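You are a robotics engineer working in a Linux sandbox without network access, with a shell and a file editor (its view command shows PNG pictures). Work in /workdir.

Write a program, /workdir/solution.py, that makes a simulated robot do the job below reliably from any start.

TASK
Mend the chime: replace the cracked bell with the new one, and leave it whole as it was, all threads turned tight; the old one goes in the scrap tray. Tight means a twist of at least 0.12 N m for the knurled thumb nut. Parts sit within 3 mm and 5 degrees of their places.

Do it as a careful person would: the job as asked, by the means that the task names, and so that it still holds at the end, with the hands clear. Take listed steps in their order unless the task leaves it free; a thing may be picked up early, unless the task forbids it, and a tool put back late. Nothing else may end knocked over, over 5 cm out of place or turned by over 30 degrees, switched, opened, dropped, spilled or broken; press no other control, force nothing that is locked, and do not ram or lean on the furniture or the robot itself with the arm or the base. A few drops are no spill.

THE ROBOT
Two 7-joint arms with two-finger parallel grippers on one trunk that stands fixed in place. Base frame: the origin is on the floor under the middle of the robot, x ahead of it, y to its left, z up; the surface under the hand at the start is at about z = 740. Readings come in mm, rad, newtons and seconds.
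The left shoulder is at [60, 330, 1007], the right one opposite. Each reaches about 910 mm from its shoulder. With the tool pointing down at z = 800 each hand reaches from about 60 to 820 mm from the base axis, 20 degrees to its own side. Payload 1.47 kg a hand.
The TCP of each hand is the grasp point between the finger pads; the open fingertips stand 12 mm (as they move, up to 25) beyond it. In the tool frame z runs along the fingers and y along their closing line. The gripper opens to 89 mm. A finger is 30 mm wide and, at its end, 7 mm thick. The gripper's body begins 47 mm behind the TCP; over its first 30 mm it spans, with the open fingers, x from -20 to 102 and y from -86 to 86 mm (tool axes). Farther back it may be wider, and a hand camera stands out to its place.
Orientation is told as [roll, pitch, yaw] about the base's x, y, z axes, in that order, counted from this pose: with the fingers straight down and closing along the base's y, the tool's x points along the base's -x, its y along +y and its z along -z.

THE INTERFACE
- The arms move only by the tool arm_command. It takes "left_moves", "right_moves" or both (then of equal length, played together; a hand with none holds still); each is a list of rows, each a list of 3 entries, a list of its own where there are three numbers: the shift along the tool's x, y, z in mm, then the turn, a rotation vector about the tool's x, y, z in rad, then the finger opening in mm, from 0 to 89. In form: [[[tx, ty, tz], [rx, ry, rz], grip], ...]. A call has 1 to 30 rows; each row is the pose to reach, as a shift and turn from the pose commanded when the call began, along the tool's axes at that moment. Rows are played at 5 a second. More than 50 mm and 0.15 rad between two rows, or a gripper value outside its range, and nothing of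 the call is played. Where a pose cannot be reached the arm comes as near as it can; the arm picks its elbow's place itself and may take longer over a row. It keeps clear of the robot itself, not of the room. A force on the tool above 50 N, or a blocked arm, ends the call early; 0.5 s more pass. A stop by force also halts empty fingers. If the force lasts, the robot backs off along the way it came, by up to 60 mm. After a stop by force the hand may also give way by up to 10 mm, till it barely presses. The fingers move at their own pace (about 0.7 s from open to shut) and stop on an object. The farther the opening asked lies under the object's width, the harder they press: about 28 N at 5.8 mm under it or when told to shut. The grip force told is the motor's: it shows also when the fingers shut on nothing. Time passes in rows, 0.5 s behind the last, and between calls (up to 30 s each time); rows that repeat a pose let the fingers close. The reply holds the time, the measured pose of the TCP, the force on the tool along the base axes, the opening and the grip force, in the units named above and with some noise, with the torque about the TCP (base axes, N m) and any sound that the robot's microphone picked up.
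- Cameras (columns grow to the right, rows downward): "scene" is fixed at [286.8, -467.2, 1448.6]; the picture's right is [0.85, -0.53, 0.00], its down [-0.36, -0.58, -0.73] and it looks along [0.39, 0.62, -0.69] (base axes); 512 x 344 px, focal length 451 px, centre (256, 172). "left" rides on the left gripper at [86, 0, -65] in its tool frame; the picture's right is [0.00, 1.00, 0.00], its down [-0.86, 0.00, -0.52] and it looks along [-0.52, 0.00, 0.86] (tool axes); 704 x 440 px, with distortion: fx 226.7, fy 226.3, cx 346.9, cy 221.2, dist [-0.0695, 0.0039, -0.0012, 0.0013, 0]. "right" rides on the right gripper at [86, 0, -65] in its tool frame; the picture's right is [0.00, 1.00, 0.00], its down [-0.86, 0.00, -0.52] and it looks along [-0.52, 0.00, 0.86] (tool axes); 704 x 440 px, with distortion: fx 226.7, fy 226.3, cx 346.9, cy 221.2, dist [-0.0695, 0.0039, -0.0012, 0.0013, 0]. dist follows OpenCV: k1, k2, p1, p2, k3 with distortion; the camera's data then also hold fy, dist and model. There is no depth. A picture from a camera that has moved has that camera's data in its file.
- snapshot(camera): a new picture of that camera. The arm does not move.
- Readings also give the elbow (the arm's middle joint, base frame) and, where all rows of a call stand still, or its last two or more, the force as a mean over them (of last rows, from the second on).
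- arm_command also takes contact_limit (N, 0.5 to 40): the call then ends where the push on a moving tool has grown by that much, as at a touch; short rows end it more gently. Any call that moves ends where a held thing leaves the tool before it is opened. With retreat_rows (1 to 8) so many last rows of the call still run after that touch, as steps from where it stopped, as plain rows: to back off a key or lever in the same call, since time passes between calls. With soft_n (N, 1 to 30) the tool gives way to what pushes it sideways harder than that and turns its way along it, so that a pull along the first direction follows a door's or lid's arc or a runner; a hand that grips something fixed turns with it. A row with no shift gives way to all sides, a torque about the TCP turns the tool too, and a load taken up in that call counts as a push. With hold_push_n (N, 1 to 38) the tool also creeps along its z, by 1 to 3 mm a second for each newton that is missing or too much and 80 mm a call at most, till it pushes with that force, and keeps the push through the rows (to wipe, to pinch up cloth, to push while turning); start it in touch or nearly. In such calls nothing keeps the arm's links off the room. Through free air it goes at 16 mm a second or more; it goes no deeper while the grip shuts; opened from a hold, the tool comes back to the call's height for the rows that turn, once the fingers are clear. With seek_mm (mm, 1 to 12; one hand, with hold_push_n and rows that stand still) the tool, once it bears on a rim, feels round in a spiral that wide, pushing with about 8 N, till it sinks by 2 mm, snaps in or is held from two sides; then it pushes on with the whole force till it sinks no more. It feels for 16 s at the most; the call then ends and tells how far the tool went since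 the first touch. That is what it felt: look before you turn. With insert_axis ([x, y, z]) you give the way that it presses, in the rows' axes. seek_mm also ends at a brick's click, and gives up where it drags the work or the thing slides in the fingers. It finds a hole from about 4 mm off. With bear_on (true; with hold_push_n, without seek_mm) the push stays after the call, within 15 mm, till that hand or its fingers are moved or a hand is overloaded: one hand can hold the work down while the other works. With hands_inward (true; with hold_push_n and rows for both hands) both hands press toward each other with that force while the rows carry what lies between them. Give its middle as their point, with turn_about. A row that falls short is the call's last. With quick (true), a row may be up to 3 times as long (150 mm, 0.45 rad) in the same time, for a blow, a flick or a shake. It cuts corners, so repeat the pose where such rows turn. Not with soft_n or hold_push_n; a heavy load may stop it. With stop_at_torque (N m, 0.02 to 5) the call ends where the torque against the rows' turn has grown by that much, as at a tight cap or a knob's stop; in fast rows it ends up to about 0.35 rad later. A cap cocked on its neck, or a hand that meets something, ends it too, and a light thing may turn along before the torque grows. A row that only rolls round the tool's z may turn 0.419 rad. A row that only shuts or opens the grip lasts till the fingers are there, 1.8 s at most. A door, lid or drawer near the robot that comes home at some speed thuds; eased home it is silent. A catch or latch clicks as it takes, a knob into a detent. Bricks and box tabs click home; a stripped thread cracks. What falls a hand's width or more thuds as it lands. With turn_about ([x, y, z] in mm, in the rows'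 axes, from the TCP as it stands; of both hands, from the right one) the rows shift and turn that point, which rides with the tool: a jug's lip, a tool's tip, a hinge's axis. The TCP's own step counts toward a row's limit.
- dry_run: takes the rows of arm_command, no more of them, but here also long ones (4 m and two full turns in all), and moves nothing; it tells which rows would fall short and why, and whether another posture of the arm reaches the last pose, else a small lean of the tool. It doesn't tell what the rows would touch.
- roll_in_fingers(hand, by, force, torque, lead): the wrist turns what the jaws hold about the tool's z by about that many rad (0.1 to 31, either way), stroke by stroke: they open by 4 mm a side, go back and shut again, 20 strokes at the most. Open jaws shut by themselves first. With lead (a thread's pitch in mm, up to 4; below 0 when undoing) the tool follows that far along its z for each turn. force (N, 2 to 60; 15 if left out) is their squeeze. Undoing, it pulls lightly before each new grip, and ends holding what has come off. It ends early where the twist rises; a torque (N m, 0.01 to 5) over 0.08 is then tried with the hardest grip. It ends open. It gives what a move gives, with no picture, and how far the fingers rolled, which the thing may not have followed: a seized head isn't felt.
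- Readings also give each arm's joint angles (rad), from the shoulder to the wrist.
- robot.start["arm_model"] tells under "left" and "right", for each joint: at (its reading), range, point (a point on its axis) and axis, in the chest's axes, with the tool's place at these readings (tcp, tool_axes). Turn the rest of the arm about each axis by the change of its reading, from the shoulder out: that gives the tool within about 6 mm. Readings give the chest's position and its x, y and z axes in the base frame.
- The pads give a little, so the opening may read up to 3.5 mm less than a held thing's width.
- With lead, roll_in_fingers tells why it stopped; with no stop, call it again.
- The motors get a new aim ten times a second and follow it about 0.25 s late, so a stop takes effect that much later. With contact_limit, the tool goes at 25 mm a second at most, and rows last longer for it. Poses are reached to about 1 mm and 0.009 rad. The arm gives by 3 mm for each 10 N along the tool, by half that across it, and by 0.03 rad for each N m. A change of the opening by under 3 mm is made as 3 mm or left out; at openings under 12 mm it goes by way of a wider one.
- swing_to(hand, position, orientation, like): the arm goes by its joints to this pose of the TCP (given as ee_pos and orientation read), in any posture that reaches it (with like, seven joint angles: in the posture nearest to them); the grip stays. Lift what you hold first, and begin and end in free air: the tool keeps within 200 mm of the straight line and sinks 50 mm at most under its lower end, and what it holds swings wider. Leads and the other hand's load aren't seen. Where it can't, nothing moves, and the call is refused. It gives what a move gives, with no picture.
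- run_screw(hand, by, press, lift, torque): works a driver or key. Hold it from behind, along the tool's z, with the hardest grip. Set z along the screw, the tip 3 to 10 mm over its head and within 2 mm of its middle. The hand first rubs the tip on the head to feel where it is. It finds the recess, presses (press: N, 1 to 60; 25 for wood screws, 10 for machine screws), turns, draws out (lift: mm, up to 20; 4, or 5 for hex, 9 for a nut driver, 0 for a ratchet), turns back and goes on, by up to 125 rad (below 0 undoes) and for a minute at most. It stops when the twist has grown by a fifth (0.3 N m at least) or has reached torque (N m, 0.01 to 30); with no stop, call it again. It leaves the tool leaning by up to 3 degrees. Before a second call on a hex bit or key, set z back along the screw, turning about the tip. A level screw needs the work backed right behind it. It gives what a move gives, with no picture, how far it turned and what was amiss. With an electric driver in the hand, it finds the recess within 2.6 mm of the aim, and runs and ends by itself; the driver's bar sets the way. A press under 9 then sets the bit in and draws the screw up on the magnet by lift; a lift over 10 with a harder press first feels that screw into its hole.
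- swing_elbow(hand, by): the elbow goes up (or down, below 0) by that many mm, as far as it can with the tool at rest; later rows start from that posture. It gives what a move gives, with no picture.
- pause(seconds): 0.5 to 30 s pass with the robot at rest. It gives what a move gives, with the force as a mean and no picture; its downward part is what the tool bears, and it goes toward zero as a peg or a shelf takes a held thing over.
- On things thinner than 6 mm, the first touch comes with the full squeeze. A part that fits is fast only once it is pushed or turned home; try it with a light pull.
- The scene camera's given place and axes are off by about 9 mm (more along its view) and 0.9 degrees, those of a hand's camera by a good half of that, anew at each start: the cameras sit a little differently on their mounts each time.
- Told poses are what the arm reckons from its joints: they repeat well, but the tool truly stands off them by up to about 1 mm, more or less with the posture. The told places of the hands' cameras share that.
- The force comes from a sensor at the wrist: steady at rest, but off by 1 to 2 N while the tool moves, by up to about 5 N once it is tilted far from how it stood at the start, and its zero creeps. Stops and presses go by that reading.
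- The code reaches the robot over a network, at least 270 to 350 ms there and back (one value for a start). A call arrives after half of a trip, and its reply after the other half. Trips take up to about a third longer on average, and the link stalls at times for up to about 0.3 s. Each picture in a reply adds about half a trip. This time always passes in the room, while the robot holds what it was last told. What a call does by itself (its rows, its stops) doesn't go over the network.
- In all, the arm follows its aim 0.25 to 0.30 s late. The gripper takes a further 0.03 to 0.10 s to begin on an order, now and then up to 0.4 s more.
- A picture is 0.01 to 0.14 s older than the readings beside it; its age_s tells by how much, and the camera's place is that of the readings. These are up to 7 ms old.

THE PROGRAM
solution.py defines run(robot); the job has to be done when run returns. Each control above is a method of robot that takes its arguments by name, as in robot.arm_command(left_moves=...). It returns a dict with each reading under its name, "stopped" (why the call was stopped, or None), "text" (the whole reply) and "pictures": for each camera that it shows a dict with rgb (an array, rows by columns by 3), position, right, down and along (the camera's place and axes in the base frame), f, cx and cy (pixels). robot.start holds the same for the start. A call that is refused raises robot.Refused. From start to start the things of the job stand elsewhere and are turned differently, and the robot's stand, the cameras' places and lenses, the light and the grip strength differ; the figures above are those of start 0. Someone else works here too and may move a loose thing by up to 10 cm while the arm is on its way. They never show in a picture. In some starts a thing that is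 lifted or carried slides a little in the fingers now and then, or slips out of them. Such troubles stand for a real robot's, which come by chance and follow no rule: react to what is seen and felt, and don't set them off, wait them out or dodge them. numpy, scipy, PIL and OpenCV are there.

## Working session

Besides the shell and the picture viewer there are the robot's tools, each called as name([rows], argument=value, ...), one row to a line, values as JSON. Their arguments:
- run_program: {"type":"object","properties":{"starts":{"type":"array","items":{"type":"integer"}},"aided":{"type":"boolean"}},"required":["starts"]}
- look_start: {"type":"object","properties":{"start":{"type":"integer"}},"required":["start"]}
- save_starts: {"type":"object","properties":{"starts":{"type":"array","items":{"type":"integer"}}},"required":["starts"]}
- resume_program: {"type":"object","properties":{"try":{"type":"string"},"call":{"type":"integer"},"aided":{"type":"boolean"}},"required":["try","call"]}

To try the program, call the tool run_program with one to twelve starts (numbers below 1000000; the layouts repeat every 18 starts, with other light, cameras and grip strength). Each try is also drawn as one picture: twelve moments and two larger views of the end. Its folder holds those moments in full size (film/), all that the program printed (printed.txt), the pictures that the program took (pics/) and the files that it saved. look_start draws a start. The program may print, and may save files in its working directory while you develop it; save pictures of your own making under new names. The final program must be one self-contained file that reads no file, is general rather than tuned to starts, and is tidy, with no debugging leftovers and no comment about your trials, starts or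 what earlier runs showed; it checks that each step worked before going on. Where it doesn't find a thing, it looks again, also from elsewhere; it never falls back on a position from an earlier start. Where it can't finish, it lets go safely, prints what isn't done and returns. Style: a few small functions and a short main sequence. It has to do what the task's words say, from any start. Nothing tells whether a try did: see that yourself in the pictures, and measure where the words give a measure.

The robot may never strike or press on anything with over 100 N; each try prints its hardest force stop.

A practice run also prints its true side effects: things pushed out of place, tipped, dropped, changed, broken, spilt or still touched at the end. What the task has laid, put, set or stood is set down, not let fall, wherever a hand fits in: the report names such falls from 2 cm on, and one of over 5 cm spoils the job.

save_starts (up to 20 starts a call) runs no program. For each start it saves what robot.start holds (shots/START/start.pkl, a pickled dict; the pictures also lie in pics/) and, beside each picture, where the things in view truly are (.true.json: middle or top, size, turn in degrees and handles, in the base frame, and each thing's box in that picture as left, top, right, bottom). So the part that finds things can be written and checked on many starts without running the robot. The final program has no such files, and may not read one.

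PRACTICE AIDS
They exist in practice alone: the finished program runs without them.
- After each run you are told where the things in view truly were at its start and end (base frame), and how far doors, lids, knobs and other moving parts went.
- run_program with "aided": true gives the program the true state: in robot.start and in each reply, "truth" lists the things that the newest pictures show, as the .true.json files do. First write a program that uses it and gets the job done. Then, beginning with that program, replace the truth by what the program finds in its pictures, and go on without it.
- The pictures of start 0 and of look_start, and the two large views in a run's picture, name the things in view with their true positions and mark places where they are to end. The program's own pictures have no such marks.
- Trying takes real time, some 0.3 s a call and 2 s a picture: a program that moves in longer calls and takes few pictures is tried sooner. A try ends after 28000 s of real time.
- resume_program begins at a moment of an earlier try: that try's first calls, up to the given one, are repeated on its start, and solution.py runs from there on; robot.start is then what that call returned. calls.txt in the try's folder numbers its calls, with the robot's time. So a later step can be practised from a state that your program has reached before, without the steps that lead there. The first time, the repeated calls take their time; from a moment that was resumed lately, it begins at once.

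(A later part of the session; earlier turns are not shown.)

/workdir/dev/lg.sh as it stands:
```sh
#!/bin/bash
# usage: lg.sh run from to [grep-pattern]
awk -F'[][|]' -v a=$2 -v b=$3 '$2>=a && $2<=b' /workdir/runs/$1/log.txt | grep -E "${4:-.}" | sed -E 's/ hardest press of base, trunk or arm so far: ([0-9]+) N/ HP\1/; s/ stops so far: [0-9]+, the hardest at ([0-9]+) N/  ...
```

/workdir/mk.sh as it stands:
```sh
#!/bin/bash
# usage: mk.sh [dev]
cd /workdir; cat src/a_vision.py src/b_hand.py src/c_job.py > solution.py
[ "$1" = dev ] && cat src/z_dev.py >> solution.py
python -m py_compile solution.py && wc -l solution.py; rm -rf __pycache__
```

run_program(starts=[125,126,127,128,129,130,131,132,133,134,135,136], aided=true)

```text
start 125: the program ran to its end; ended at 996 s after 397 calls; force stops 0; side effects: none; picture: runs/048_start125/film.png
truly, at the start (base frame, mm): largest bell middle [620.0, 40.0, 773.0], turned -90.0 degrees; second largest bell middle [620.0, 40.0, 797.0], turned -90.0 degrees; middle bell middle [620.0, 40.0, 821.0], turned -90.0 degrees; new bell middle [589.0, -210.0, 751.0], turned 152.0 degrees; smallest bell middle [620.0, 40.0, 869.0], turned -90.0 degrees; red fibre collet middle [620.0, 40.0, 883.0], turned -90.0 degrees; knurled thumb nut middle [620.0, 40.0, 893.0], turned -90.0 degrees; cracked bell middle [620.0, 40.0, 845.0], turned -90.0 degrees; scrap top [680.0, 260.0, 744.0], turned -90.0 degrees; fly arbor middle [493.0, -348.0, 777.0], turned -90.0 degrees; scrap tray middle [680.0, 260.0, 752.0], turned -90.0 degrees; bell stand middle [620.0, 40.0, 820.0], turned -90.0 degrees
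truly, at the end (base frame, mm): largest bell middle [620.0, 40.0, 773.0], turned -90.0 degrees; second largest bell middle [620.0, 40.0, 797.0], turned -90.0 degrees; middle bell middle [620.0, 40.0, 821.0], turned -90.0 degrees; new bell middle [620.0, 40.0, 845.0], turned -165.0 degrees; smallest bell middle [620.0, 40.0, 869.0], turned -90.0 degrees; red fibre collet middle [620.0, 40.0, 882.0], turned -88.0 degrees; knurled thumb nut middle [620.0, 40.0, 893.0], turned -18.0 degrees; cracked bell middle [684.0, 262.0, 755.0], turned -69.0 degrees; scrap top [680.0, 260.0, 744.0], turned -90.0 degrees; scrap tray middle [680.0, 260.0, 752.0], turned -90.0 degrees; bell stand middle [620.0, 40.0, 820.0], turned -90.0 degrees; fly arbor middle [493.0, -348.0, 777.0], turned -90.0 degrees
[306|692] mishap: the collet is no longer there

start 126: the program ran to its end; ended at 908 s after 339 calls; force stops 0; side effects: none; picture: runs/048_start126/film.png
truly, at the start (base frame, mm): largest bell middle [620.0, 40.0, 773.0], turned -90.0 degrees; second largest bell middle [620.0, 40.0, 797.0], turned -90.0 degrees; middle bell middle [620.0, 40.0, 821.0], turned -90.0 degrees; new bell middle [571.0, -157.0, 751.0], turned -23.0 degrees; smallest bell middle [620.0, 40.0, 869.0], turned -90.0 degrees; knurled thumb nut middle [620.0, 40.0, 893.0], turned -90.0 degrees; cracked bell middle [620.0, 40.0, 845.0], turned -90.0 degrees; scrap top [680.0, 260.0, 744.0], turned -90.0 degrees; fly arbor middle [493.0, -348.0, 777.0], turned -90.0 degrees
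truly, at the end (base frame, mm): largest bell middle [620.0, 40.0, 773.0], turned -90.0 degrees; second largest bell middle [620.0, 40.0, 797.0], turned -90.0 degrees; middle bell middle [620.0, 40.0, 821.0], turned -90.0 degrees; new bell middle [620.0, 40.0, 845.0], turned -8.0 degrees; smallest bell middle [620.0, 40.0, 869.0], turned -91.0 degrees; red fibre collet middle [620.0, 40.0, 882.0], turned -91.0 degrees; knurled thumb nut middle [620.0, 40.0, 893.0], turned -35.0 degrees; cracked bell middle [683.0, 262.0, 755.0], turned -69.0 degrees; scrap top [680.0, 260.0, 744.0], turned -90.0 degrees; scrap tray middle [680.0, 260.0, 752.0], turned -90.0 degrees; bell stand middle [620.0, 40.0, 820.0], turned -90.0 degrees; fly arbor middle [493.0, -348.0, 777.0], turned -90.0 degrees

start 127: the program ran to its end; ended at 947 s after 380 calls; force stops 0; side effects: none; picture: runs/048_start127/film.png
truly, at the start (base frame, mm): largest bell middle [670.0, -10.0, 773.0], turned -90.0 degrees; second largest bell middle [670.0, -10.0, 797.0], turned -90.0 degrees; middle bell middle [670.0, -10.0, 821.0], turned -90.0 degrees; new bell middle [637.0, -152.0, 751.0], turned 98.0 degrees; smallest bell middle [670.0, -10.0, 869.0], turned -90.0 degrees; red fibre collet middle [670.0, -10.0, 883.0], turned -90.0 degrees; knurled thumb nut middle [670.0, -10.0, 893.0], turned -90.0 degrees; cracked bell middle [670.0, -10.0, 845.0], turned -90.0 degrees; scrap top [730.0, 210.0, 744.0], turned -90.0 degrees
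truly, at the end (base frame, mm): largest bell middle [670.0, -10.0, 773.0], turned -90.0 degrees; second largest bell middle [670.0, -10.0, 797.0], turned -90.0 degrees; middle bell middle [670.0, -10.0, 821.0], turned -90.0 degrees; new bell middle [670.0, -10.0, 845.0], turned 117.0 degrees; smallest bell middle [670.0, -10.0, 869.0], turned -90.0 degrees; red fibre collet middle [670.0, -10.0, 882.0], turned -89.0 degrees; knurled thumb nut middle [670.0, -10.0, 893.0], turned 34.0 degrees; cracked bell middle [732.0, 212.0, 755.0], turned -70.0 degrees; scrap top [730.0, 210.0, 744.0], turned -90.0 degrees; scrap tray middle [730.0, 210.0, 752.0], turned -90.0 degrees; bell stand middle [670.0, -10.0, 820.0], turned -90.0 degrees; fly arbor middle [543.0, -398.0, 777.0], turned -90.0 degrees

start 128: the program ran to its end; ended at 931 s after 346 calls; force stops 0; side effects: none; picture: runs/048_start128/film.png
truly, at the start (base frame, mm): largest bell middle [620.0, 40.0, 773.0], turned -90.0 degrees; second largest bell middle [620.0, 40.0, 797.0], turned -90.0 degrees; middle bell middle [620.0, 40.0, 821.0], turned -90.0 degrees; new bell middle [494.0, 21.0, 751.0], turned 68.0 degrees; smallest bell middle [620.0, 40.0, 869.0], turned -90.0 degrees; red fibre collet middle [620.0, 40.0, 883.0], turned -90.0 degrees; knurled thumb nut middle [620.0, 40.0, 893.0], turned -90.0 degrees; cracked bell middle [620.0, 40.0, 845.0], turned -90.0 degrees; scrap top [680.0, 260.0, 744.0], turned -90.0 degrees; fly arbor middle [493.0, -348.0, 777.0], turned -90.0 degrees; bell stand middle [620.0, 40.0, 820.0], turned -90.0 degrees
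truly, at the end (base frame, mm): largest bell middle [620.0, 40.0, 773.0], turned -90.0 degrees; second largest bell middle [620.0, 40.0, 797.0], turned -90.0 degrees; middle bell middle [620.0, 40.0, 821.0], turned -90.0 degrees; new bell middle [620.0, 40.0, 845.0], turned 74.0 degrees; smallest bell middle [620.0, 40.0, 869.0], turned -90.0 degrees; red fibre collet middle [620.0, 40.0, 882.0], turned -89.0 degrees; knurled thumb nut middle [620.0, 40.0, 893.0], turned -28.0 degrees; cracked bell middle [683.0, 261.0, 755.0], turned -68.0 degrees; scrap top [680.0, 260.0, 744.0], turned -90.0 degrees; scrap tray middle [680.0, 260.0, 752.0], turned -90.0 degrees; bell stand middle [620.0, 40.0, 820.0], turned -90.0 degrees; fly arbor middle [493.0, -348.0, 777.0], turned -90.0 degrees

start 129: the program ran to its end; ended at 878 s after 339 calls; force stops 0; side effects: none; picture: runs/048_start129/film.png
truly, at the start (base frame, mm): largest bell middle [670.0, -10.0, 773.0], turned -90.0 degrees; second largest bell middle [670.0, -10.0, 797.0], turned -90.0 degrees; middle bell middle [670.0, -10.0, 821.0], turned -90.0 degrees; new bell middle [584.0, -142.0, 751.0], turned -175.0 degrees; smallest bell middle [670.0, -10.0, 869.0], turned -90.0 degrees; knurled thumb nut middle [670.0, -10.0, 893.0], turned -90.0 degrees; cracked bell middle [670.0, -10.0, 845.0], turned -90.0 degrees; scrap top [730.0, 210.0, 744.0], turned -90.0 degrees; fly arbor middle [543.0, -398.0, 777.0], turned -90.0 degrees
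truly, at the end (base frame, mm): largest bell middle [670.0, -10.0, 773.0], turned -90.0 degrees; second largest bell middle [670.0, -10.0, 797.0], turned -90.0 degrees; middle bell middle [670.0, -11.0, 821.0], turned -90.0 degrees; new bell middle [670.0, -10.0, 845.0], turned -163.0 degrees; smallest bell middle [670.0, -10.0, 869.0], turned -90.0 degrees; red fibre collet middle [670.0, -11.0, 882.0], turned -90.0 degrees; knurled thumb nut middle [670.0, -10.0, 893.0], turned -4.0 degrees; cracked bell middle [733.0, 212.0, 755.0], turned -70.0 degrees; scrap top [730.0, 210.0, 744.0], turned -90.0 degrees; scrap tray middle [730.0, 210.0, 752.0], turned -90.0 degrees; bell stand middle [670.0, -10.0, 820.0], turned -90.0 degrees; fly arbor middle [543.0, -398.0, 777.0], turned -90.0 degrees

start 130: the program ran to its end; ended at 901 s after 344 calls; force stops 0; side effects: none; picture: runs/048_start130/film.png
truly, at the start (base frame, mm): largest bell middle [620.0, 40.0, 773.0], turned -90.0 degrees; second largest bell middle [620.0, 40.0, 797.0], turned -90.0 degrees; middle bell middle [620.0, 40.0, 821.0], turned -90.0 degrees; new bell middle [466.0, -32.0, 751.0], turned 38.0 degrees; smallest bell middle [620.0, 40.0, 869.0], turned -90.0 degrees; red fibre collet middle [620.0, 40.0, 883.0], turned -90.0 degrees; knurled thumb nut middle [620.0, 40.0, 893.0], turned -90.0 degrees; cracked bell middle [620.0, 40.0, 845.0], turned -90.0 degrees; scrap top [680.0, 260.0, 744.0], turned -90.0 degrees; fly arbor middle [493.0, -348.0, 777.0], turned -90.0 degrees; bell stand middle [620.0, 40.0, 820.0], turned -90.0 degrees; scrap tray middle [680.0, 260.0, 752.0], turned -90.0 degrees
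truly, at the end (base frame, mm): largest bell middle [620.0, 40.0, 773.0], turned -90.0 degrees; second largest bell middle [620.0, 40.0, 797.0], turned -90.0 degrees; middle bell middle [620.0, 40.0, 821.0], turned -90.0 degrees; new bell middle [620.0, 40.0, 845.0], turned 52.0 degrees; smallest bell middle [620.0, 40.0, 869.0], turned -90.0 degrees; red fibre collet middle [620.0, 40.0, 882.0], turned -90.0 degrees; knurled thumb nut middle [620.0, 40.0, 893.0], turned -14.0 degrees; cracked bell middle [680.0, 262.0, 755.0], turned -69.0 degrees; scrap top [680.0, 260.0, 744.0], turned -90.0 degrees; scrap tray middle [680.0, 260.0, 752.0], turned -90.0 degrees; bell stand middle [620.0, 40.0, 820.0], turned -90.0 degrees; fly arbor middle [493.0, -348.0, 777.0], turned -90.0 degrees

start 131: the program ran to its end; ended at 974 s after 380 calls; force stops 0; side effects: none; picture: runs/048_start131/film.png
truly, at the start (base frame, mm): largest bell middle [620.0, 40.0, 773.0], turned -90.0 degrees; second largest bell middle [620.0, 40.0, 797.0], turned -90.0 degrees; middle bell middle [620.0, 40.0, 821.0], turned -90.0 degrees; new bell middle [594.0, -195.0, 751.0], turned 29.0 degrees; smallest bell middle [620.0, 40.0, 869.0], turned -90.0 degrees; red fibre collet middle [620.0, 40.0, 883.0], turned -90.0 degrees; knurled thumb nut middle [620.0, 40.0, 893.0], turned -90.0 degrees; cracked bell middle [620.0, 40.0, 845.0], turned -90.0 degrees; scrap top [680.0, 260.0, 744.0], turned -90.0 degrees; fly arbor middle [493.0, -348.0, 777.0], turned -90.0 degrees
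truly, at the end (base frame, mm): largest bell middle [620.0, 40.0, 773.0], turned -90.0 degrees; second largest bell middle [620.0, 40.0, 797.0], turned -90.0 degrees; middle bell middle [620.0, 40.0, 821.0], turned -90.0 degrees; new bell middle [620.0, 40.0, 845.0], turned 60.0 degrees; smallest bell middle [620.0, 40.0, 869.0], turned -90.0 degrees; red fibre collet middle [620.0, 39.0, 882.0], turned -89.0 degrees; knurled thumb nut middle [620.0, 40.0, 893.0], turned -14.0 degrees; cracked bell middle [682.0, 260.0, 755.0], turned -68.0 degrees; scrap top [680.0, 260.0, 744.0], turned -90.0 degrees; scrap tray middle [680.0, 260.0, 752.0], turned -90.0 degrees; bell stand middle [620.0, 40.0, 820.0], turned -90.0 degrees; fly arbor middle [493.0, -348.0, 777.0], turned -90.0 degrees

start 132: the program ran to its end; ended at 977 s after 403 calls; force stops 0; side effects: none; picture: runs/048_start132/film.png
truly, at the start (base frame, mm): largest bell middle [620.0, 40.0, 773.0], turned -90.0 degrees; second largest bell middle [620.0, 40.0, 797.0], turned -90.0 degrees; middle bell middle [620.0, 40.0, 821.0], turned -90.0 degrees; new bell middle [656.0, -148.0, 751.0], turned -47.0 degrees; smallest bell middle [620.0, 40.0, 869.0], turned -90.0 degrees; red fibre collet middle [620.0, 40.0, 883.0], turned -90.0 degrees; knurled thumb nut middle [620.0, 40.0, 893.0], turned -90.0 degrees; cracked bell middle [620.0, 40.0, 845.0], turned -90.0 degrees; scrap top [680.0, 260.0, 744.0], turned -90.0 degrees; fly arbor middle [493.0, -348.0, 777.0], turned -90.0 degrees; pin wheel middle [555.0, -383.0, 777.0], turned -90.0 degrees; warning wheel middle [493.0, -418.0, 777.0], turned -90.0 degrees; strike train block middle [525.0, -405.0, 748.0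], turned -90.0 degrees; great wheel middle [555.0, -453.0, 777.0], turned -90.0 degrees; bell stand middle [620.0, 40.0, 820.0], turned -90.0 degrees; scrap tray middle [680.0, 260.0, 752.0], turned -90.0 degrees
truly, at the end (base frame, mm): largest bell middle [620.0, 40.0, 773.0], turned -90.0 degrees; second largest bell middle [620.0, 40.0, 797.0], turned -90.0 degrees; middle bell middle [620.0, 40.0, 821.0], turned -90.0 degrees; new bell middle [620.0, 40.0, 845.0], turned -29.0 degrees; smallest bell middle [620.0, 40.0, 869.0], turned -90.0 degrees; red fibre collet middle [620.0, 40.0, 882.0], turned -91.0 degrees; knurled thumb nut middle [620.0, 40.0, 893.0], turned -48.0 degrees; cracked bell middle [683.0, 263.0, 755.0], turned -69.0 degrees; scrap top [680.0, 260.0, 744.0], turned -90.0 degrees; fly arbor middle [493.0, -348.0, 777.0], turned -90.0 degrees; scrap tray middle [680.0, 260.0, 752.0], turned -90.0 degrees; pin wheel middle [555.0, -383.0, 777.0], turned -90.0 degrees; warning wheel middle [493.0, -418.0, 777.0], turned -90.0 degrees; bell stand middle [620.0, 40.0, 820.0], turned -90.0 degrees; strike train block middle [525.0, -405.0, 748.0], turned -90.0 degrees; great wheel middle [555.0, -453.0, 777.0], turned -90.0 degrees
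[238|565] mishap: the spacer is no longer there

start 133: the program ran to its end; ended at 960 s after 384 calls; force stops 0; side effects: none; picture: runs/048_start133/film.png
truly, at the start (base frame, mm): largest bell middle [620.0, 40.0, 773.0], turned -90.0 degrees; second largest bell middle [620.0, 40.0, 797.0], turned -90.0 degrees; middle bell middle [620.0, 40.0, 821.0], turned -90.0 degrees; new bell middle [664.0, -154.0, 751.0], turned 123.0 degrees; smallest bell middle [620.0, 40.0, 869.0], turned -90.0 degrees; red fibre collet middle [620.0, 40.0, 883.0], turned -90.0 degrees; knurled thumb nut middle [620.0, 40.0, 893.0], turned -90.0 degrees; cracked bell middle [620.0, 40.0, 845.0], turned -90.0 degrees; scrap top [680.0, 260.0, 744.0], turned -90.0 degrees; fly arbor middle [493.0, -348.0, 777.0], turned -90.0 degrees
truly, at the end (base frame, mm): largest bell middle [620.0, 40.0, 773.0], turned -90.0 degrees; second largest bell middle [620.0, 40.0, 797.0], turned -90.0 degrees; middle bell middle [620.0, 40.0, 821.0], turned -90.0 degrees; new bell middle [620.0, 40.0, 845.0], turned 152.0 degrees; smallest bell middle [620.0, 40.0, 869.0], turned -90.0 degrees; red fibre collet middle [620.0, 40.0, 882.0], turned -89.0 degrees; knurled thumb nut middle [620.0, 40.0, 893.0], turned -15.0 degrees; cracked bell middle [683.0, 262.0, 755.0], turned -69.0 degrees; scrap top [680.0, 260.0, 744.0], turned -90.0 degrees; scrap tray middle [680.0, 260.0, 752.0], turned -90.0 degrees; bell stand middle [620.0, 40.0, 820.0], turned -90.0 degrees; fly arbor middle [493.0, -348.0, 777.0], turned -90.0 degrees

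start 134: the program ran to its end; ended at 955 s after 384 calls; force stops 0; side effects: none; picture: runs/048_start134/film.png
truly, at the start (base frame, mm): largest bell middle [670.0, -10.0, 773.0], turned -90.0 degrees; second largest bell middle [670.0, -10.0, 797.0], turned -90.0 degrees; middle bell middle [670.0, -10.0, 821.0], turned -90.0 degrees; new bell middle [638.0, -199.0, 751.0], turned 130.0 degrees; smallest bell middle [670.0, -10.0, 869.0], turned -90.0 degrees; red fibre collet middle [670.0, -10.0, 883.0], turned -90.0 degrees; knurled thumb nut middle [670.0, -10.0, 893.0], turned -90.0 degrees; cracked bell middle [670.0, -10.0, 845.0], turned -90.0 degrees; scrap top [730.0, 210.0, 744.0], turned -90.0 degrees; bell stand middle [670.0, -10.0, 820.0], turned -90.0 degrees
truly, at the end (base frame, mm): largest bell middle [670.0, -10.0, 773.0], turned -90.0 degrees; second largest bell middle [670.0, -10.0, 797.0], turned -90.0 degrees; middle bell middle [670.0, -10.0, 821.0], turned -90.0 degrees; new bell middle [670.0, -10.0, 845.0], turned 141.0 degrees; smallest bell middle [670.0, -10.0, 869.0], turned -124.0 degrees; red fibre collet middle [670.0, -10.0, 882.0], turned -89.0 degrees; knurled thumb nut middle [670.0, -10.0, 893.0], turned -3.0 degrees; cracked bell middle [732.0, 212.0, 755.0], turned -70.0 degrees; scrap top [730.0, 210.0, 744.0], turned -90.0 degrees; scrap tray middle [730.0, 210.0, 752.0], turned -90.0 degrees; bell stand middle [670.0, -10.0, 820.0], turned -90.0 degrees

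start 135: the program ran to its end; ended at 903 s after 337 calls; force stops 0; side effects: none; picture: runs/048_start135/film.png
truly, at the start (base frame, mm): largest bell middle [720.0, 90.0, 773.0], turned -90.0 degrees; second largest bell middle [720.0, 90.0, 797.0], turned -90.0 degrees; middle bell middle [720.0, 90.0, 821.0], turned -90.0 degrees; new bell middle [571.0, -147.0, 751.0], turned 105.0 degrees; smallest bell middle [720.0, 90.0, 869.0], turned -90.0 degrees; red fibre collet middle [720.0, 90.0, 883.0], turned -90.0 degrees; knurled thumb nut middle [720.0, 90.0, 893.0], turned -90.0 degrees; cracked bell middle [720.0, 90.0, 845.0], turned -90.0 degrees; scrap top [780.0, 310.0, 744.0], turned -90.0 degrees
truly, at the end (base frame, mm): largest bell middle [720.0, 90.0, 773.0], turned -90.0 degrees; second largest bell middle [720.0, 90.0, 797.0], turned -90.0 degrees; middle bell middle [720.0, 90.0, 821.0], turned -90.0 degrees; new bell middle [720.0, 90.0, 845.0], turned 128.0 degrees; smallest bell middle [720.0, 89.0, 869.0], turned -90.0 degrees; red fibre collet middle [720.0, 89.0, 882.0], turned -90.0 degrees; knurled thumb nut middle [720.0, 90.0, 893.0], turned -21.0 degrees; cracked bell middle [782.0, 312.0, 755.0], turned -72.0 degrees; scrap top [780.0, 310.0, 744.0], turned -90.0 degrees; scrap tray middle [780.0, 310.0, 752.0], turned -90.0 degrees; bell stand middle [720.0, 90.0, 820.0], turned -90.0 degrees; chime leaflet middle [979.0, 182.0, 873.0], turned -91.0 degrees

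start 136: the program ran to its end; ended at 1068 s after 428 calls; force stops 0; side effects: none; picture: runs/048_start136/film.png
truly, at the start (base frame, mm): largest bell middle [670.0, -10.0, 773.0], turned -90.0 degrees; second largest bell middle [670.0, -10.0, 797.0], turned -90.0 degrees; middle bell middle [670.0, -10.0, 821.0], turned -90.0 degrees; new bell middle [606.0, -181.0, 751.0], turned -55.0 degrees; smallest bell middle [670.0, -10.0, 869.0], turned -90.0 degrees; knurled thumb nut middle [670.0, -10.0, 893.0], turned -90.0 degrees; cracked bell middle [670.0, -10.0, 845.0], turned -90.0 degrees; scrap top [730.0, 210.0, 744.0], turned -90.0 degrees
truly, at the end (base frame, mm): largest bell middle [670.0, -10.0, 773.0], turned -90.0 degrees; second largest bell middle [670.0, -10.0, 797.0], turned -90.0 degrees; middle bell middle [670.0, -10.0, 821.0], turned -90.0 degrees; new bell middle [670.0, -10.0, 845.0], turned -32.0 degrees; smallest bell middle [670.0, -10.0, 869.0], turned -78.0 degrees; red fibre collet middle [670.0, -10.0, 882.0], turned -68.0 degrees; knurled thumb nut middle [670.0, -10.0, 893.0], turned -26.0 degrees; cracked bell middle [733.0, 212.0, 755.0], turned -71.0 degrees; scrap top [730.0, 210.0, 744.0], turned -90.0 degrees; scrap tray middle [730.0, 210.0, 752.0], turned -90.0 degrees; bell stand middle [670.0, -10.0, 820.0], turned -90.0 degrees
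[93|339] mishap: stopped in row 8 (left hand): the held thing left the tool; the commanded pose is now the measured one
[266|634] mishap: the spacer is no longer there
```

```bash
cd /workdir; W=170 dev/lg.sh 048_start134 0 500 'grasp_yaw|shut_on|MISHAP' | head -30; echo; W=200 dev/lg.sh 048_start136 88 135 'MISHAP|descend>look|shut_on|release'; cat dev/margins.py | head -30; python dev/margins.py runs/048_* 2>&1 | tail -30
```

```text
[30|58] mv l lift_off>shut_on [669.9 -9.9 912.2] [-0. 0. -0.06] F [-0.4 0.3 -0.1] w 25.9 gf 27.6 el 202
[37|233] mv l lift_off>unscrew>shut_on [669.8 -10.2 923.4] [-0. -0. -0.76] F [0.2 0.1 -0.6] w 25.6 gf 27.9 el 185
[61|278] mv l lift_off>shut_on [670.4 -10. 904.7] [-0. -0. -0.06] F [0.1 0. -0.4] w 18.0 gf 28.0 el 221
[83|315] mv l lift_off>shut_on [670.3 -9.6 883.3] [-0. 0. -0.06] F [0.2 0. -0.4] w 48.1 gf 27.9 el 225
[105|351] mv l lift_off>shut_on [670.7 -9.9 881.7] [-0. -0. -0.06] F [0.2 -0.1 -0.1] w 16.0 gf 28.0 el 226
[125|386] mv l lift_off>shut_on [670.2 -10. 857.7] [0. -0. -0.06] F [0.5 0. -0.1] w 54.7 gf 28.0 el 229
[154|436] pic 31 fetch>relay>pick_up>descend>grasp_yaw>look new bell[638, -199, 751]t0 boxwood s[622, 119, 750]t0 smallest [547, 68, 749]t0 red fibre[570, 162, 744]t0 knu
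[168|458] mv r fetch>relay>pick_up>shut_on [639.3 -200.1 762.5] [0. -0. -0.23] F [-0.2 -0.3 -0.2] w 54.4 gf 28.0 el -326
[187|490] pic 38 fetch>pick_up>descend>grasp_yaw>look new bell[557, -80, 751]t0 boxwood s[622, 119, 750]t0 smallest [547, 68, 749]t0 red fibre[570, 162, 744]t0 knurled t[
[200|512] mv l fetch>pick_up>shut_on [557.5 -80.4 762.1] [0. 0. -0.04] F [0. 0.2 -0.3] w 54.7 gf 27.2 el 195
[224|547] pic 47 fetch>pick_up>descend>grasp_yaw>look boxwood s[622, 119, 750]t0 smallest [547, 68, 749]t0 red fibre[570, 162, 744]t0 knurled t[606, 220, 746]t0 cracked b
[238|571] mv l fetch>pick_up>shut_on [621.7 119.5 765.6] [-0. -0. 0.49] F [0.4 0.3 -0.3] w 14.8 gf 27.6 el 275
[263|608] pic 56 fetch>pick_up>descend>grasp_yaw>look smallest [547, 68, 749]t0 red fibre[570, 162, 744]t0 knurled t[606, 220, 746]t0 cracked b[732, 212, 755]t0
[275|629] mv l fetch>pick_up>shut_on [548. 68.7 763.7] [0. 0. 0.56] F [0.2 0.3 -0.3] w 48.1 gf 28.2 el 269
[301|666] pic 65 fetch>pick_up>descend>grasp_yaw>look red fibre[570, 162, 744]t0 knurled t[606, 220, 746]t0 cracked b[732, 212, 755]t0
[315|688] mv l fetch>pick_up>shut_on [569.9 161.5 765.4] [-0. -0. 0.13] F [0.5 0.4 -0.3] w 18.0 gf 27.3 el 315
[340|724] pic 74 fetch>pick_up>descend>grasp_yaw>look knurled t[606, 220, 746]t0 cracked b[732, 212, 755]t0
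[354|747] mv l fetch>pick_up>shut_on [605.3 219.7 765.1] [-0. -0. 0.85] F [0.6 0.4 -0.3] w 25.9 gf 27.7 el 328

[93|339] MISHAP take_off>park>set_down>to_height>move row8: the held thing left the tool
[94|341] mv l let_go>release [551.5 66.1 782.9] [0. -0.01 -0.04] F [-0.1 -0.2 0.1] w 60.0 gf 0.0 el 298
[105|358] pic 20 fetch>pick_up>descend>look new bell[606, -181, 751]t0 smallest [551, 69, 749]t0 red fibre[570, 162, 744]t0 knurled t[605, 220, 746]t0
[108|363] pic 21 fetch>pick_up>descend>look new bell[606, -181, 751]t0 smallest [551, 69, 749]t0 red fibre[570, 162, 744]t0 knurled t[605, 220, 746]t0
[115|374] mv l fetch>pick_up>shut_on [551.8 68.7 764. ] [0. 0.01 -0.04] F [0.2 -0.3 0.4] w 46.4 gf 28.1 el 297
[125|390] mv l take_off>park>set_down>release [546.6 70. 764. ] [0. 0. -0.04] F [0. -0.2 0.2] w 60.0 gf 0.1 el 299
import re,sys,glob,collections,numpy as np
S=collections.defaultdict(list)
for f in sorted(sum([glob.glob(f'runs/{r}_start*/log.txt') for r in sys.argv[1:]],[])):
    tag=f.split('/')[1]
    for l in open(f):
        m=re.search(r'\] sight (\S+) (thumb nut|collet|smallest bell|spacer|new bell|cracked bell) .* ([\d.]+)$',l)
        if m and 'candidates' not in m[1]: S['sight '+m[1].split('>')[-1]+' '+m[2]].append((float(m[3]),tag))
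        m=re.search(r'\] fit (\S+) .* m ([\d.]+) c ([\d.]+)',l)
        if m:
            k=m[1].split('>')[-1]
            if k in('calibrate','over_stand','check_seated','survey'): S['fit '+k].append((float(m[2]),tag))
            if k=='try_pose': S['last '+k].append((float(m[3]),tag))
        m=re.search(r'HOLD (.*) point .* m([\d.]+)$',l)
        if m: S['hold '+m[1]].append((float(m[2]),tag))
for k in sorted(S):
    v=sorted(S[k]); print(f'{k:36s} n={len(v):3d} med {np.median([a for a,_ in v]):.2f} low', ' '.join(f'{a:.2f}@{t[-2:]}' for a,t in v[:4]))
```

```bash
cd /workdir; python dev/margins.py 048; ./mk.sh; awk 'length>120' solution.py; cp solution.py dev/final_v3.py; grep -n "truth\|open(\|pickle" solution.py
```

```text
fit calibrate                        n= 19 med 0.86 low 0.82@29 0.83@34 0.84@26 0.84@27
fit check_seated                     n= 60 med 0.91 low 0.74@32 0.78@27 0.80@34 0.82@31
fit over_stand                       n=180 med 0.87 low 0.78@34 0.80@34 0.81@34 0.82@27
fit survey                           n= 12 med 0.84 low 0.82@29 0.83@34 0.84@26 0.84@27
hold collet                          n= 48 med 0.86 low 0.52@36 0.55@26 0.57@27 0.59@29
hold cracked bell                    n= 12 med 0.82 low 0.77@28 0.78@31 0.82@27 0.82@29
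hold new bell                        n= 36 med 0.92 low 0.80@35 0.85@25 0.85@27 0.86@30
hold smallest bell                   n= 49 med 0.87 low 0.67@27 0.69@29 0.71@36 0.73@26
hold spacer                          n= 48 med 0.95 low 0.61@28 0.67@34 0.68@33 0.70@31
hold thumb nut                       n= 48 med 0.96 low 0.59@28 0.70@30 0.85@34 0.86@32
last try_pose                        n= 68 med 0.70 low 0.42@31 0.44@27 0.51@27 0.51@33
sight descend collet                 n= 26 med 1.15 low 0.19@25 0.91@27 1.03@29 1.06@33
sight descend new bell               n= 38 med 0.92 low 0.74@27 0.75@34 0.77@31 0.78@34
sight descend smallest bell          n= 26 med 1.00 low 0.87@27 0.89@26 0.90@30 0.91@29
sight descend spacer                 n= 28 med 1.02 low 0.09@36 0.27@32 0.86@26 0.86@33
sight descend thumb nut              n= 24 med 1.15 low 0.68@27 0.84@34 0.91@27 0.98@29
sight set_down collet                n= 12 med 1.13 low 1.10@30 1.11@33 1.12@27 1.12@34
sight set_down cracked bell          n= 12 med 0.98 low 0.84@27 0.84@34 0.91@33 0.96@31
sight set_down new bell              n=  7 med 0.93 low 0.79@34 0.80@27 0.93@31 0.93@36
sight set_down smallest bell         n= 12 med 0.98 low 0.89@27 0.90@30 0.93@34 0.94@33
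sight set_down spacer                n= 12 med 0.99 low 0.91@27 0.93@34 0.94@33 0.98@28
sight set_down thumb nut             n= 12 med 0.89 low 0.69@34 0.71@27 0.73@33 0.78@29
875 solution.py
```

```bash
cd /workdir; for s in 126 127 129 136; do echo $s; W=170 dev/lg.sh 048_start$s 0 500 'HOLD collet|note_hold>look|thread_on>(over_stand>)?look' | grep -B1 'HOLD collet' | grep -v '^--' | cut -c1-130 | awk '/pic/{printf "%s %s | ", $3,$4; next}{print}'; done
```

```text
126
12 lift_off>note_hold>look | [65|286] HOLD collet point [-0.1 0. -26.44] [-0.05 0.37 -26.94] t3.6 m0.61 [-0.18 0.82 -26.44] t0.0 m0.55
59 fetch>note_hold>look | [273|636] HOLD collet point [-0.03 -0. -25.94] [0.01 0.12 -26.26] t2.4 m0.91 [-0.09 0.08 -25.94] t0.0 m0.93
60 put_on>thread_on>over_stand>look | [277|643] HOLD collet point [-0.06 -0. -25.94] [0.61 0.21 -26.74] t2.2 m0.84 [0.14 0.13 -25.94] t0.0 m0.89
61 put_on>thread_on>look | [280|647] HOLD collet point [-0.06 -0. -25.94] [0.52 0.09 -26.79] t2.6 m0.84 [-0. 0.07 -25.94] t0.0 m0.86
127
12 lift_off>note_hold>look | [66|282] HOLD collet point [-0.08 -0. -25.84] [0.13 -0.1 -26.38] t5.1 m0.63 [-0.07 0.12 -25.84] t0.0 m0.57
69 fetch>note_hold>look | [313|683] HOLD collet point [0.01 0. -25.94] [-0. -0.06 -26.07] t2.2 m0.90 [-0.03 0. -25.94] t0.0 m0.88
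70 put_on>thread_on>over_stand>look | [317|690] HOLD collet point [-0.01 0. -25.94] [0.82 -0.02 -26.86] t2.6 m0.88 [0.14 -0.01 -25.95] t0.0 m0.88
71 put_on>thread_on>look | [323|697] HOLD collet point [-0.01 0. -25.94] [0.71 0.02 -26.76] t2.6 m0.85 [0.21 -0.03 -25.94] t0.0 m0.81
129
12 lift_off>note_hold>look | [67|284] HOLD collet point [-0.78 -0. -26.24] [-0.98 -0.33 -26.29] t3.5 m0.64 [-0.8 -0.47 -26.24] t0.0 m0.59
59 fetch>note_hold>look | [277|617] HOLD collet point [-0.46 0. -25.74] [-0.6 -0.23 -25.75] t2.2 m0.98 [-0.47 -0.24 -25.74] t0.0 m0.93
60 put_on>thread_on>over_stand>look | [281|624] HOLD collet point [-0.46 0. -25.74] [0.36 -0.24 -26.74] t2.6 m0.95 [-0.23 -0.19 -25.75] t0.0 m0.80
61 put_on>thread_on>look | [285|628] HOLD collet point [-0.46 0. -25.74] [0.21 -0.21 -26.6 ] t2.5 m0.95 [-0.32 -0.32 -25.75] t0.0 m0.89
136
12 lift_off>note_hold>look | [65|289] HOLD collet point [-0.03 -0. -25.64] [0.33 -0.1 -25.94] t2.8 m0.61 [0.31 -0.35 -25.64] t0.0 m0.52
80 fetch>note_hold>look | [364|800] HOLD collet point [-0.09 -0. -26.64] [-0.35 0.12 -27.09] t1.9 m0.86 [-0.61 0.19 -26.65] t0.0 m0.84
81 put_on>thread_on>over_stand>look | [368|807] HOLD collet point [-0.35 -0. -26.64] [-0.14 0.08 -27.08] t0.9 m0.91 [-0.5 0.15 -26.64] t0.0 m0.91
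82 put_on>thread_on>look | [371|810] HOLD collet point [-0.35 -0. -26.64] [0.13 0.07 -27.38] t0.4 m0.91 [-0.53 0.07 -26.64] t0.0 m0.95
```

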